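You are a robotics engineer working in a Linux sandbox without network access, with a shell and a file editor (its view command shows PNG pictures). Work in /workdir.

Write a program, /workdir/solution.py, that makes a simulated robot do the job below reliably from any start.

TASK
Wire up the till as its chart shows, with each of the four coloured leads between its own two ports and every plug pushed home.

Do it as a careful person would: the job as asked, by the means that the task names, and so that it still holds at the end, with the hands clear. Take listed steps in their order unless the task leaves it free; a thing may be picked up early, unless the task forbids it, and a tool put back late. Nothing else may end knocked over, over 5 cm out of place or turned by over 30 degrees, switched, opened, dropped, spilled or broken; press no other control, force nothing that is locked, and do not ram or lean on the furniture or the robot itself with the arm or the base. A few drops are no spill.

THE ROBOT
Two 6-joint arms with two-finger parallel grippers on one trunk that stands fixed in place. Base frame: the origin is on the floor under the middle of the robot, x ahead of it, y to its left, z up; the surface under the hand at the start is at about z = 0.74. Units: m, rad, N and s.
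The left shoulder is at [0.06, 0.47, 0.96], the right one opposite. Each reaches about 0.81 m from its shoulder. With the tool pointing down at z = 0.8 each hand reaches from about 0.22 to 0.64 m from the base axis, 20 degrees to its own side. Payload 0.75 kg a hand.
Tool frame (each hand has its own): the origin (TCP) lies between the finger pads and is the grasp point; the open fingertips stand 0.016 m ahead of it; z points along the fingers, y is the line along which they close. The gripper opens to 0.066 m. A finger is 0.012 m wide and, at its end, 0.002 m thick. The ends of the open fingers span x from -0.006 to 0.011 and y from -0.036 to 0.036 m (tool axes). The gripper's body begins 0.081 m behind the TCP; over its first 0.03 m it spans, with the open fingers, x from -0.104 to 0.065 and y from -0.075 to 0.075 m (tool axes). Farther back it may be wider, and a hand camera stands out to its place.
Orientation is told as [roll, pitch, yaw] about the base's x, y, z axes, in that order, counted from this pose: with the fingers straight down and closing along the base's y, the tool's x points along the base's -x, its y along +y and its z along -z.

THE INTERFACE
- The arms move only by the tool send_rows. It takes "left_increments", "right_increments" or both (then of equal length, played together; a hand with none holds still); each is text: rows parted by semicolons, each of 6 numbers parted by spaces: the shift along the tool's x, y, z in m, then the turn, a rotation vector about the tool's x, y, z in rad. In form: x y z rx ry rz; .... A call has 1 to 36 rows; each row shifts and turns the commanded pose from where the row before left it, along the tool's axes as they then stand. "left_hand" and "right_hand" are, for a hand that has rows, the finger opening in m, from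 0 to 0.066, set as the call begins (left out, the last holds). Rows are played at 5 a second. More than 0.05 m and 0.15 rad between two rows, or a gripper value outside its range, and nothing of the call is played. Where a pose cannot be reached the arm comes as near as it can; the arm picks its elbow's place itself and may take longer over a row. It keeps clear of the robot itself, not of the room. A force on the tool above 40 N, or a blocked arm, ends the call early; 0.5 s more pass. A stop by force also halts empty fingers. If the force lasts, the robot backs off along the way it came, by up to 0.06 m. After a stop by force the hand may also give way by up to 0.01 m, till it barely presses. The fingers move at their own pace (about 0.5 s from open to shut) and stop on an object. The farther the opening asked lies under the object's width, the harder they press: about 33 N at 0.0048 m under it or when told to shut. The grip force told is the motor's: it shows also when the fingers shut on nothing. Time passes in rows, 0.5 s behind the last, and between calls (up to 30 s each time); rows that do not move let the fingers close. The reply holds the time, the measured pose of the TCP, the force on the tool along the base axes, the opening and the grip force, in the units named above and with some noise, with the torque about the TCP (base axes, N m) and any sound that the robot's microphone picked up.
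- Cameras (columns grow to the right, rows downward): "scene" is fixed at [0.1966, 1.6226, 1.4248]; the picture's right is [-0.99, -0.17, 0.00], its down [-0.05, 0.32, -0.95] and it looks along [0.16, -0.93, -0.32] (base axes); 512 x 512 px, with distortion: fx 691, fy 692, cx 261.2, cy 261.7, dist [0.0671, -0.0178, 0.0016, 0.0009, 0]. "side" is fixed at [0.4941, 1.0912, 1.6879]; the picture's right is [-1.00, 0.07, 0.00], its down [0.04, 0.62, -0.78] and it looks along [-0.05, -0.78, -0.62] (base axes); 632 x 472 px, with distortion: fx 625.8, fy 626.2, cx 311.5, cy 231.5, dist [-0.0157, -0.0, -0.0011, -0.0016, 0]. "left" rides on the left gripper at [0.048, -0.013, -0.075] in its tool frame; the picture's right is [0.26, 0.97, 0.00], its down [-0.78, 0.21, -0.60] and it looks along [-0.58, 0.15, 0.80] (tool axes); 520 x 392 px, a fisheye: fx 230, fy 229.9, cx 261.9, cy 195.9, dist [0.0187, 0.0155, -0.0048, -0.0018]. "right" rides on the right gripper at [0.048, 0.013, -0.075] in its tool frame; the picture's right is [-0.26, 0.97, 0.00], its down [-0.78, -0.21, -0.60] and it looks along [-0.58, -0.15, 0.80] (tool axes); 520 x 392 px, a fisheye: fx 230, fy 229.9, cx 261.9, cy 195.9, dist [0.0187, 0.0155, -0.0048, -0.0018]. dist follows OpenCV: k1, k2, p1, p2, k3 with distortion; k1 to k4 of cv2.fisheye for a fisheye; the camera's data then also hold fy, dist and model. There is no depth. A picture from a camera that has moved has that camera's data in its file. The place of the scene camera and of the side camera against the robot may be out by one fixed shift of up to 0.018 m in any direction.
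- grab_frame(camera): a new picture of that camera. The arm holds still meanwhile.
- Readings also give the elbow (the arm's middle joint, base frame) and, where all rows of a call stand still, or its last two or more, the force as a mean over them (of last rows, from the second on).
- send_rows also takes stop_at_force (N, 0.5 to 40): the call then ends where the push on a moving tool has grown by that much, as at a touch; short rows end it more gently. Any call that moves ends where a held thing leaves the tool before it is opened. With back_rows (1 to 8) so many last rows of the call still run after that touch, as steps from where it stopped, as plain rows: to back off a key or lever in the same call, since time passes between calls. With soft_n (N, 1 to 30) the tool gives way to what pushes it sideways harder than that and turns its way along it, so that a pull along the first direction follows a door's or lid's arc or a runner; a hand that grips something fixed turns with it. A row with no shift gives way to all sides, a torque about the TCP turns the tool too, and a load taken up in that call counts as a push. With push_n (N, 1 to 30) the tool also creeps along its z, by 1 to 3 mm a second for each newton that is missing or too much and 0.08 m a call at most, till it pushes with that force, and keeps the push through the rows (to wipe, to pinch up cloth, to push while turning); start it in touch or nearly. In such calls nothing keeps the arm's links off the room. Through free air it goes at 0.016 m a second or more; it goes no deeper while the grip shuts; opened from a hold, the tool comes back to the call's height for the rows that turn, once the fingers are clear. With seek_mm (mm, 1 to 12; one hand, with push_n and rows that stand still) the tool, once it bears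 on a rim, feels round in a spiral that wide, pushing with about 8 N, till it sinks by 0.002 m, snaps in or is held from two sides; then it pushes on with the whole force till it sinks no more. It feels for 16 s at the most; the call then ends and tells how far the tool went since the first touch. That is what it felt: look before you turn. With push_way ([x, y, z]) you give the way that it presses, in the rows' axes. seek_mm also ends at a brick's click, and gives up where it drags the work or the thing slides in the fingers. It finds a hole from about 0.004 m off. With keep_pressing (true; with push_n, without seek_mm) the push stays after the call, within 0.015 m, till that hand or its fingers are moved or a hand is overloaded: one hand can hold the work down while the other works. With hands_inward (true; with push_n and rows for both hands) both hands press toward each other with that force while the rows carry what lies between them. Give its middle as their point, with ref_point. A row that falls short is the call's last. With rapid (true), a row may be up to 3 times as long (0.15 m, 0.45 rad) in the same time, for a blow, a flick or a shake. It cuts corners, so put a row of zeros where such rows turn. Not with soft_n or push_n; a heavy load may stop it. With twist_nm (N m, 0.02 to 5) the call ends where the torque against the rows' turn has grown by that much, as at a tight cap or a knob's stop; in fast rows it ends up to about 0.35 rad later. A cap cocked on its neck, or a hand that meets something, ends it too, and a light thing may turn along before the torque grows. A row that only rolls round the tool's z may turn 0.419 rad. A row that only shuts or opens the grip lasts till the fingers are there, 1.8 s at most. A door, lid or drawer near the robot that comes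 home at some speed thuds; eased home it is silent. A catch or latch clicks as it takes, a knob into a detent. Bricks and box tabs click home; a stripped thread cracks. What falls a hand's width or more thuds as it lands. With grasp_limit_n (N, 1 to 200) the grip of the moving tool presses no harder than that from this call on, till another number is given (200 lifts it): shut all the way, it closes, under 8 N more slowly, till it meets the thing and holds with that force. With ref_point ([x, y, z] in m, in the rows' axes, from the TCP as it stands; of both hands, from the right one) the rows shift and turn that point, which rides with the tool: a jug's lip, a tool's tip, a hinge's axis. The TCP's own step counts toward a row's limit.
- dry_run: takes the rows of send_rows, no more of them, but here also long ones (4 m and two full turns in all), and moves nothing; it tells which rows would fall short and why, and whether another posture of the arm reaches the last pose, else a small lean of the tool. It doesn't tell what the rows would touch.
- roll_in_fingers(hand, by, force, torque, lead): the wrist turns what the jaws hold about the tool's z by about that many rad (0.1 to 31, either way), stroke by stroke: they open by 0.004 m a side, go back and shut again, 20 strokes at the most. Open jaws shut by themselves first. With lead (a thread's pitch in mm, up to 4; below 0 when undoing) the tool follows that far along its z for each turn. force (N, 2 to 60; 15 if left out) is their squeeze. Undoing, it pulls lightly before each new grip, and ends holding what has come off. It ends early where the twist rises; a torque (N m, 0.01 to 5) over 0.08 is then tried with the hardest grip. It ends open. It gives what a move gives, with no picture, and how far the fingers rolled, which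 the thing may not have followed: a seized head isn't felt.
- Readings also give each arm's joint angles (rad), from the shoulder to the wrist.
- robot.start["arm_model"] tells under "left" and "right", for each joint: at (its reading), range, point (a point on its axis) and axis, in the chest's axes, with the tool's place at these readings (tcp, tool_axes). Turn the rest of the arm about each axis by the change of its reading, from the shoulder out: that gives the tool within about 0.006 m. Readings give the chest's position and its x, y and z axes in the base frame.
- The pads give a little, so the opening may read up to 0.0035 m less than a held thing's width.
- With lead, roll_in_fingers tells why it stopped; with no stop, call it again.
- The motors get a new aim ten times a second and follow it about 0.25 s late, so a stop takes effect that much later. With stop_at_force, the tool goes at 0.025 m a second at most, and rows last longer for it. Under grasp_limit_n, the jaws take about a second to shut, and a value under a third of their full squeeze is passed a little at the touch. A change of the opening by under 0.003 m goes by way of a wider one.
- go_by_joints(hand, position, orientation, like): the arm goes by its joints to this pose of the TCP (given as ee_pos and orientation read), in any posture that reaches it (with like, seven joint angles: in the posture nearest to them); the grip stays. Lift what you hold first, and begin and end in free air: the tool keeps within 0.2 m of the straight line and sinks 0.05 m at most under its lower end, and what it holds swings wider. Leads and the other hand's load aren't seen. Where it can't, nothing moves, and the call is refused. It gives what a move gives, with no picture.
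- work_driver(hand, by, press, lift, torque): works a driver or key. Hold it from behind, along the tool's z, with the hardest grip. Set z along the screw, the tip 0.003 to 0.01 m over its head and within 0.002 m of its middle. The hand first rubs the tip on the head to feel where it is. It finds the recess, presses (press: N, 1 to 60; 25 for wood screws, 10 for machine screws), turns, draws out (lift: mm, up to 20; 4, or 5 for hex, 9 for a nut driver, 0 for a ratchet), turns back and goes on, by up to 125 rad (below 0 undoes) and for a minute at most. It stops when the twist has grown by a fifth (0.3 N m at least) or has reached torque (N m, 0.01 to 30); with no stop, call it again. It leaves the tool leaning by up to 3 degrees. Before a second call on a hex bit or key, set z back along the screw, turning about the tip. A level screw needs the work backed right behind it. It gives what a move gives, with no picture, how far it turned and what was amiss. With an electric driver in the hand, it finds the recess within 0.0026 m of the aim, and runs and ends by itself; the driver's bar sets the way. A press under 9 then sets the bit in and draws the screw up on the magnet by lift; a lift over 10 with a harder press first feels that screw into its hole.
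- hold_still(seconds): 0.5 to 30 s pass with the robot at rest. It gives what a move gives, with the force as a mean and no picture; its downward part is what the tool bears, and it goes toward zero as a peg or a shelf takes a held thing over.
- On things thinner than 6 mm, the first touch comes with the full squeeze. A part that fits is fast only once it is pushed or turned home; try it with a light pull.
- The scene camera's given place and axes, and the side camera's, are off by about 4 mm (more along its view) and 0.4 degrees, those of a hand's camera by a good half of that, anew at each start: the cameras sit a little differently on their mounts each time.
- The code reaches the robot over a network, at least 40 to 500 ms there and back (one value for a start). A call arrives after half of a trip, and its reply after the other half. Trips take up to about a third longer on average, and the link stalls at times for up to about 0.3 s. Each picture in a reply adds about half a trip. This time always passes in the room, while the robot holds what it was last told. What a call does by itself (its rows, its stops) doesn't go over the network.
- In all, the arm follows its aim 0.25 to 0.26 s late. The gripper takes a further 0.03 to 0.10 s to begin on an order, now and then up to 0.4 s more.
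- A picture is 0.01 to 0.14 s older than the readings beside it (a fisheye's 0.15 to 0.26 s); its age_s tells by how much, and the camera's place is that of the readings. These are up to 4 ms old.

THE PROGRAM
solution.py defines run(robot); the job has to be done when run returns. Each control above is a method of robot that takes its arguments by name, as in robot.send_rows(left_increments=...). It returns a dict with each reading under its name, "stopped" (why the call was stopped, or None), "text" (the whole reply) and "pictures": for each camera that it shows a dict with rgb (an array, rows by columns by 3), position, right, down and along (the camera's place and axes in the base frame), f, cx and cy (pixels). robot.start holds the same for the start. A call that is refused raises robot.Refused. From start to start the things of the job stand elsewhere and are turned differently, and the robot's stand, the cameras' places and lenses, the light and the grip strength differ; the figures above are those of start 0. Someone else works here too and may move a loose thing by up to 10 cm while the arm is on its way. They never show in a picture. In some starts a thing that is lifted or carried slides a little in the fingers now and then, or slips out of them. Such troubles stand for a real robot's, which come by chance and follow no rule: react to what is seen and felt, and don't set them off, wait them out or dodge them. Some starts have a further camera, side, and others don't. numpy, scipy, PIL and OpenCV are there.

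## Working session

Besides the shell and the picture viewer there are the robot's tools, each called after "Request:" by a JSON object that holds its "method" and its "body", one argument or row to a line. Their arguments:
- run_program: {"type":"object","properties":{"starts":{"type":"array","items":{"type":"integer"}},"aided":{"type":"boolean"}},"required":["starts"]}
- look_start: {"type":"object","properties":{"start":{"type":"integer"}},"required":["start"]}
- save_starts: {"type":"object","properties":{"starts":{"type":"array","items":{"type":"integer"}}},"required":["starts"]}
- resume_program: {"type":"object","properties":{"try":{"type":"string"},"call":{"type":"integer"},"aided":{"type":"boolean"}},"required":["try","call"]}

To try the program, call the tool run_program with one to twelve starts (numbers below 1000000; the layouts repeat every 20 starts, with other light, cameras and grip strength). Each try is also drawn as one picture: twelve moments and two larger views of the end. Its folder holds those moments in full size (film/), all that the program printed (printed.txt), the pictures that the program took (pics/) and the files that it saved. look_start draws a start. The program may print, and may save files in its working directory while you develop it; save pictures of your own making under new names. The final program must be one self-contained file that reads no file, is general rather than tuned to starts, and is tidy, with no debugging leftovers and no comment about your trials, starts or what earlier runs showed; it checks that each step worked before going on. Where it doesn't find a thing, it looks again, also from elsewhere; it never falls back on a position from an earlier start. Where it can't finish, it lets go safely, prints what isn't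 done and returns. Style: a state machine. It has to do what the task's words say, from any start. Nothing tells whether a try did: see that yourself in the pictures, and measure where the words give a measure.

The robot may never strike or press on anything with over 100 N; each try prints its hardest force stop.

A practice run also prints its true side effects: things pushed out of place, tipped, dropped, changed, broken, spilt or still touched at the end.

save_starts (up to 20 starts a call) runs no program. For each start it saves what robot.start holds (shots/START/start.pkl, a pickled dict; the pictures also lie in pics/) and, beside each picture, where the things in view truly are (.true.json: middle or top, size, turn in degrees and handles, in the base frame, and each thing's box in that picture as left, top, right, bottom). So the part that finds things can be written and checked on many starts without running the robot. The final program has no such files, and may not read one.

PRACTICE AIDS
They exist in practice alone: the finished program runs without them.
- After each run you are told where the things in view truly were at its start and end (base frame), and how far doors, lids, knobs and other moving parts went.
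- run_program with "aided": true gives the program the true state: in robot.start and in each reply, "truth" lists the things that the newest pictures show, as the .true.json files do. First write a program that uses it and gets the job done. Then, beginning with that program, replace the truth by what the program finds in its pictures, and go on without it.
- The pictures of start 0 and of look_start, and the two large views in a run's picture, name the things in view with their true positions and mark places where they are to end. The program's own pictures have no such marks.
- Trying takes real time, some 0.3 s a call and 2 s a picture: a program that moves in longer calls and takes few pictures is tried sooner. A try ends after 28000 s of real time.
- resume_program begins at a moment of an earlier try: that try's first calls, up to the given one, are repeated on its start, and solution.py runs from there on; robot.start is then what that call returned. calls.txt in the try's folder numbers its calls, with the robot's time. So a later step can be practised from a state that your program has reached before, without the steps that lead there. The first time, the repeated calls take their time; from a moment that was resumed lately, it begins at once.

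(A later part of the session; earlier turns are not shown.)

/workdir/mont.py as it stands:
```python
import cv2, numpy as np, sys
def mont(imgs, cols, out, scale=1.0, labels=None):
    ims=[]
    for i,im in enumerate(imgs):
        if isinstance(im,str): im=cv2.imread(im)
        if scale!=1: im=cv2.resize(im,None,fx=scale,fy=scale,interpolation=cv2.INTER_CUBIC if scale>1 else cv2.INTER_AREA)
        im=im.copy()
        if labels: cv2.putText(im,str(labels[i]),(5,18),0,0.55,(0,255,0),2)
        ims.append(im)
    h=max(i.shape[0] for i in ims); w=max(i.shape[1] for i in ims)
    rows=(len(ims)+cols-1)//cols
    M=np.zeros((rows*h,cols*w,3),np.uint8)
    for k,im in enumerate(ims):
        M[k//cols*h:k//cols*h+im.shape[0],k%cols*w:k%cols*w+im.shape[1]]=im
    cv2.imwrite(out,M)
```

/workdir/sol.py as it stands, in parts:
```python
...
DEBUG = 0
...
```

```bash
cd /workdir && python - <<'P'
import glob,cv2,os
from mont import mont
ims=[];lab=[]
fs=sorted(glob.glob('runs/029_start998/pics/*.png'),key=lambda f:int(os.path.basename(f).split('_')[0]))
for f in fs[-8:]:
    ims.append(cv2.rotate(cv2.imread(f),cv2.ROTATE_180)); lab.append(os.path.basename(f))
mont(ims,4,'v/a.png',0.85,lab)
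P
```

```text
(no output)
```

View /workdir/v/a.png

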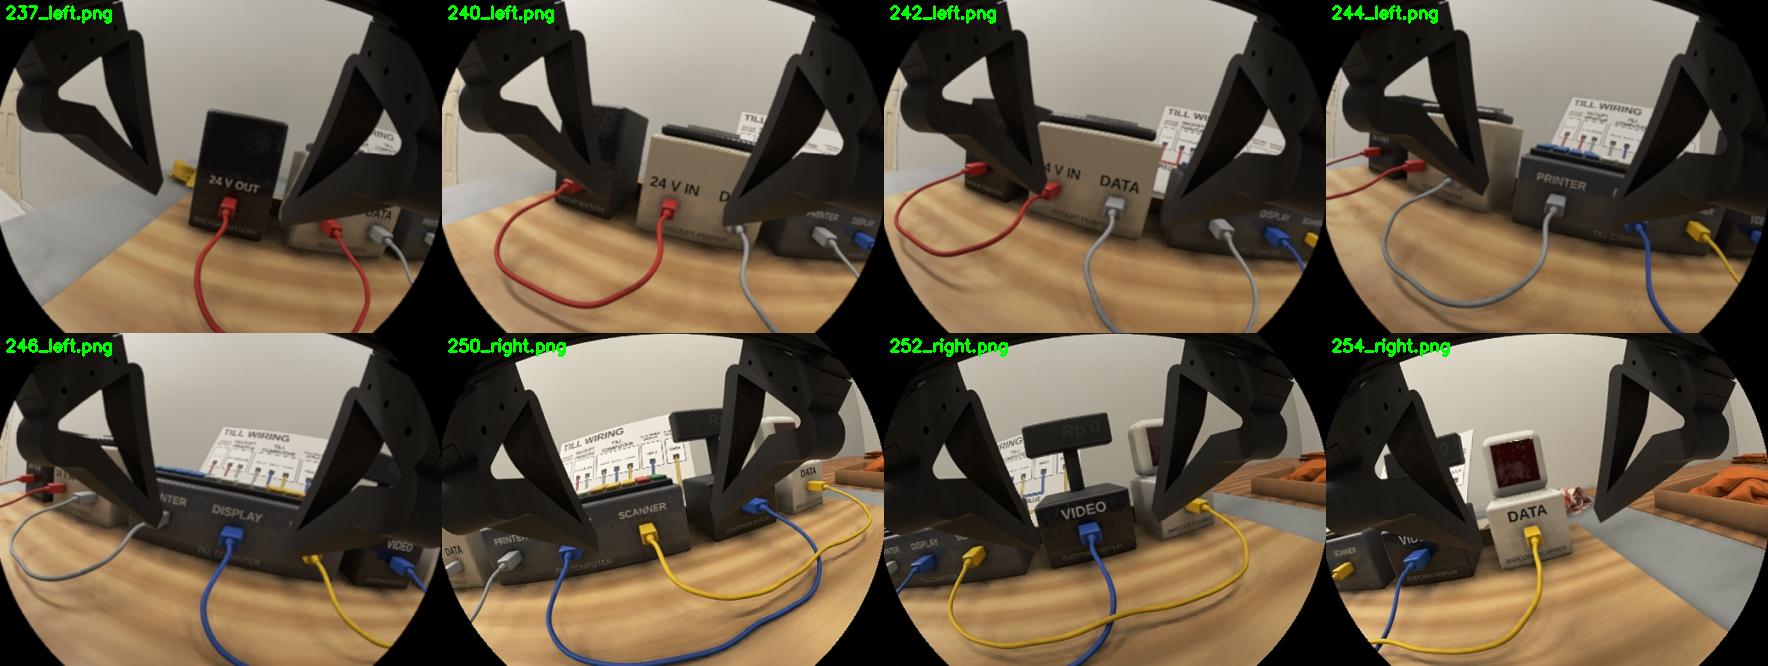

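```bash
cd /workdir && python - <<'P'
import glob,cv2,os
from mont import mont
for r in ('030_start444447','030_start52101'):
    calls=[l.split() for l in open('runs/%s/calls.txt'%r)]
    print(r,''.join({'send_rows':'s','grab_frame':'G','go_by_joints':'j'}[c[3]] for c in calls))
fs=sorted(glob.glob('runs/030_start444447/pics/*.png'),key=lambda f:int(os.path.basename(f).split('_')[0]))
ims=[];lab=[]
for f in fs[4:22]+fs[-8:-2]:
    ims.append(cv2.rotate(cv2.imread(f),cv2.ROTATE_180)); lab.append(os.path.basename(f))
mont(ims,6,'v/a.png',0.6,lab)
P
```

```text
030_start444447 jjsGsGsGssGsGsGssGsssssssssssssssGsGsGssGsGsGssssssssssGsGsGsGssGsGsGsssssssssssGsGsGsGsGsGssGsGsGssssssssssssGsGsGsGssGsGsGssssssssssGssGsGsGssGsGsGssssssssGsGsGsGssGsGsGssssssssGsGsGsGssGsGsGsssssssssGsGsGsGssGsGsGssssssssssGsGsGsGsGssGsGsGsGs
030_start52101 jjsGsGsGssGsGsGssssGsssssssssssGsGsGsGssGsGsGsssssssssssGsGsGsGssGsGsGsssssssssGsGsGsGsGssGsGsGssssssssssGssGsGsGssGssssGsGsGssGsGsGsssssssssGsGsGsGssGsGsGssssssssssssssGsGsGsGssGsGsGsssssssssGsGsGsGssGsGsGssssssssGsGsGsGsGssGsGsGsGs
```

View /workdir/v/a.png

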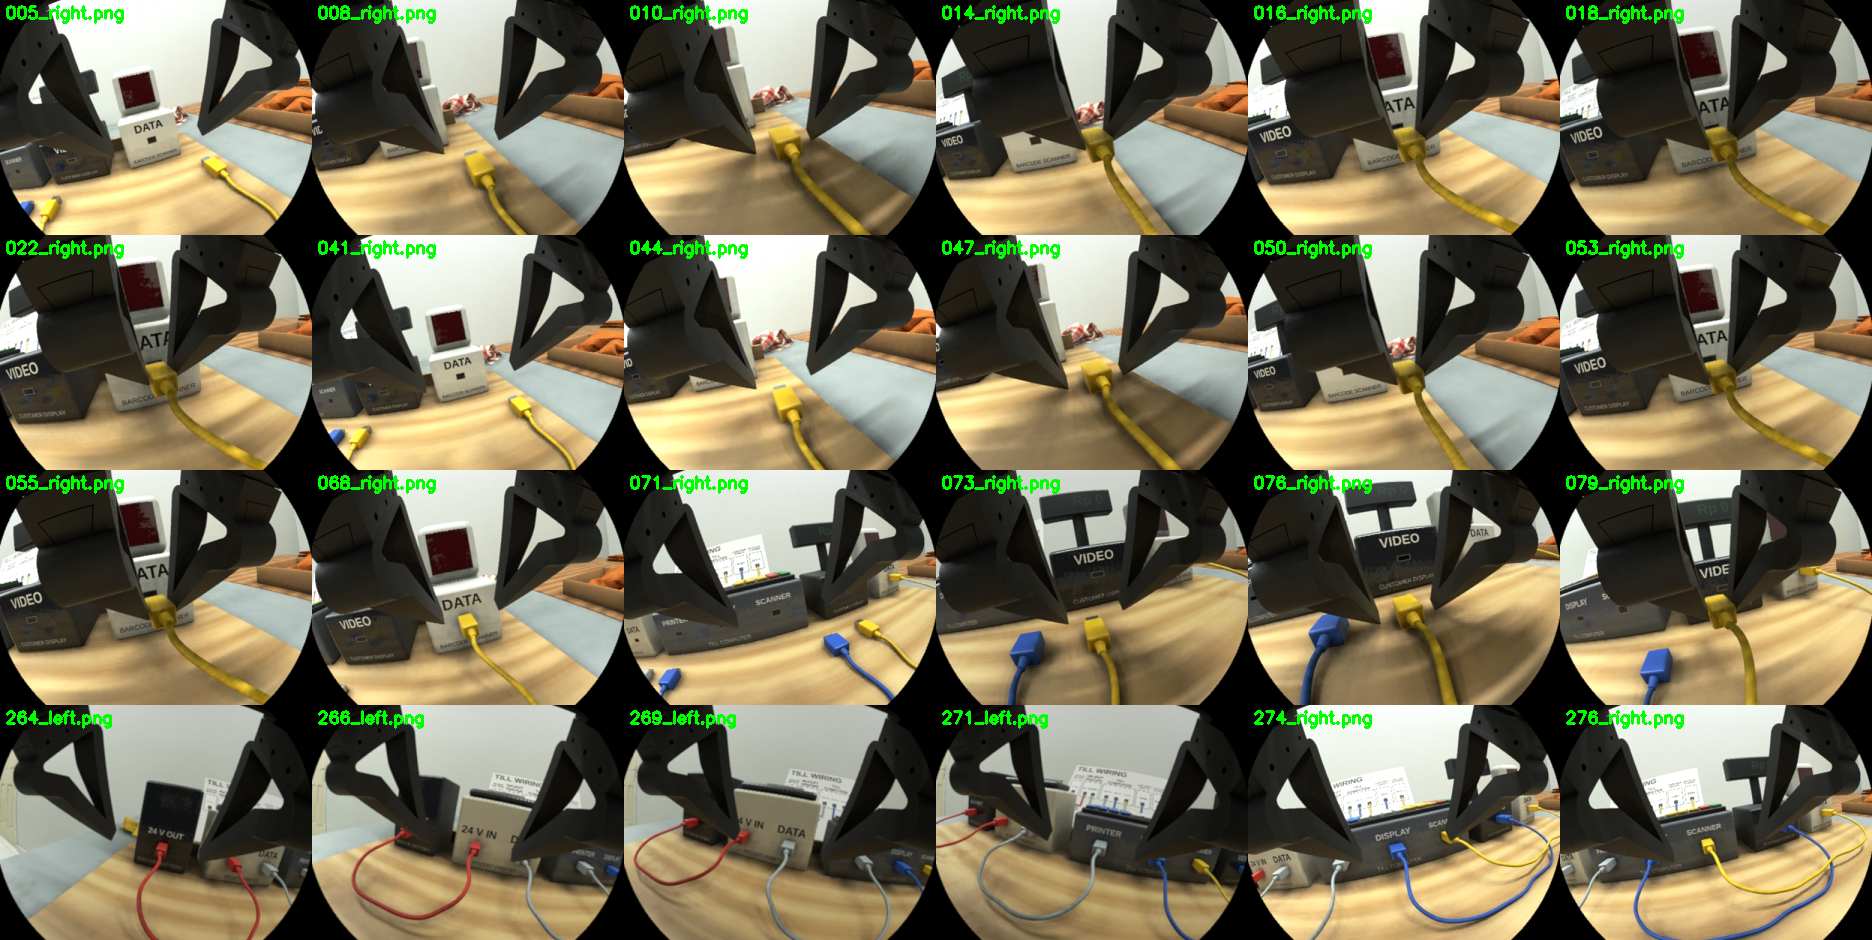

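```bash
cd /workdir && python - <<'P'
import glob,cv2,os
from mont import mont
r='030_start52101'
calls=[l.split() for l in open('runs/%s/calls.txt'%r)]
g=[int(c[0]) for c in calls if c[3]=='grab_frame']
fs=sorted(glob.glob('runs/%s/pics/*.png'%r),key=lambda f:int(os.path.basename(f).split('_')[0]))[-len(g):]
sel=[(n,f) for n,f in zip(g,fs) if 112<=n<=143][:10]
mont([cv2.rotate(cv2.imread(f),cv2.ROTATE_180) for n,f in sel],5,'v/a.png',0.65,[str(n) for n,f in sel])
P
cmp solution.py runs/030_start444447/solution.py && echo "solution.py is the file that was tried"; grep -n "^import\|^from" solution.py; grep -c "DEBUG" solution.py
```

```text
solution.py is the file that was tried
14:from collections import namedtuple
15:from copy import copy
16:from functools import lru_cache, partial
17:from itertools import product
19:import cv2
20:import numpy as np
21:from numpy.linalg import inv, norm
22:from scipy.spatial.transform import Rotation
0
```

View /workdir/v/a.png

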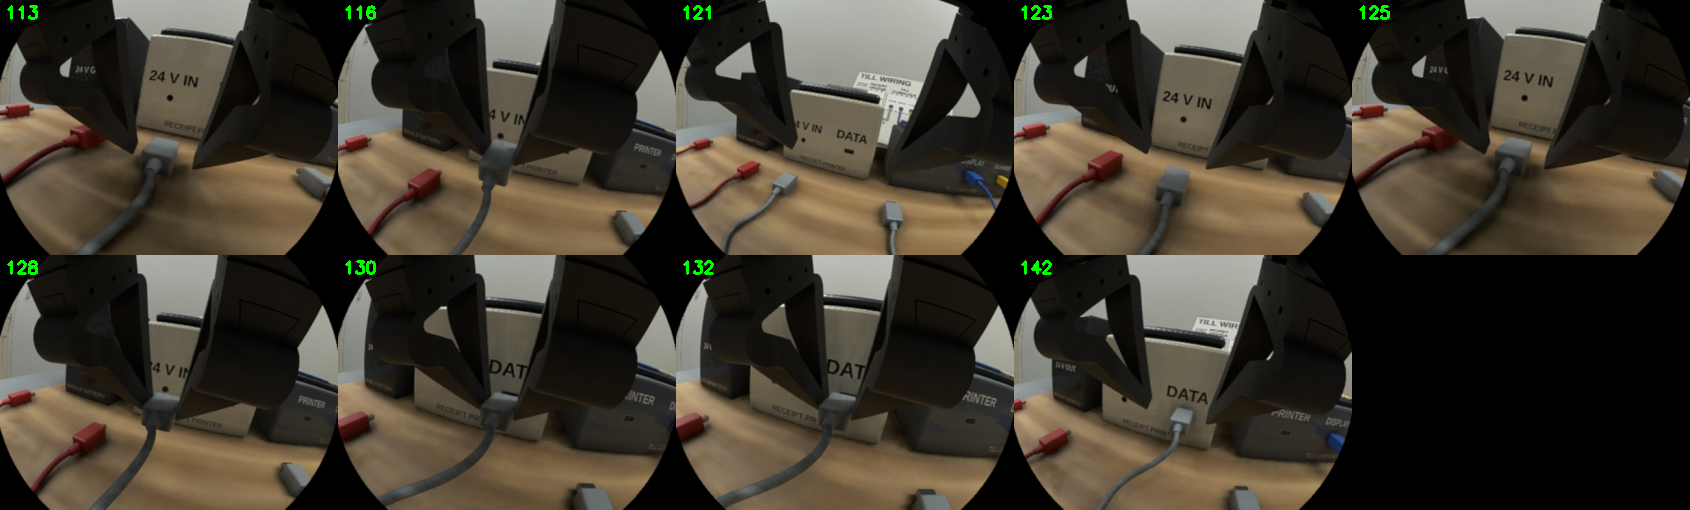

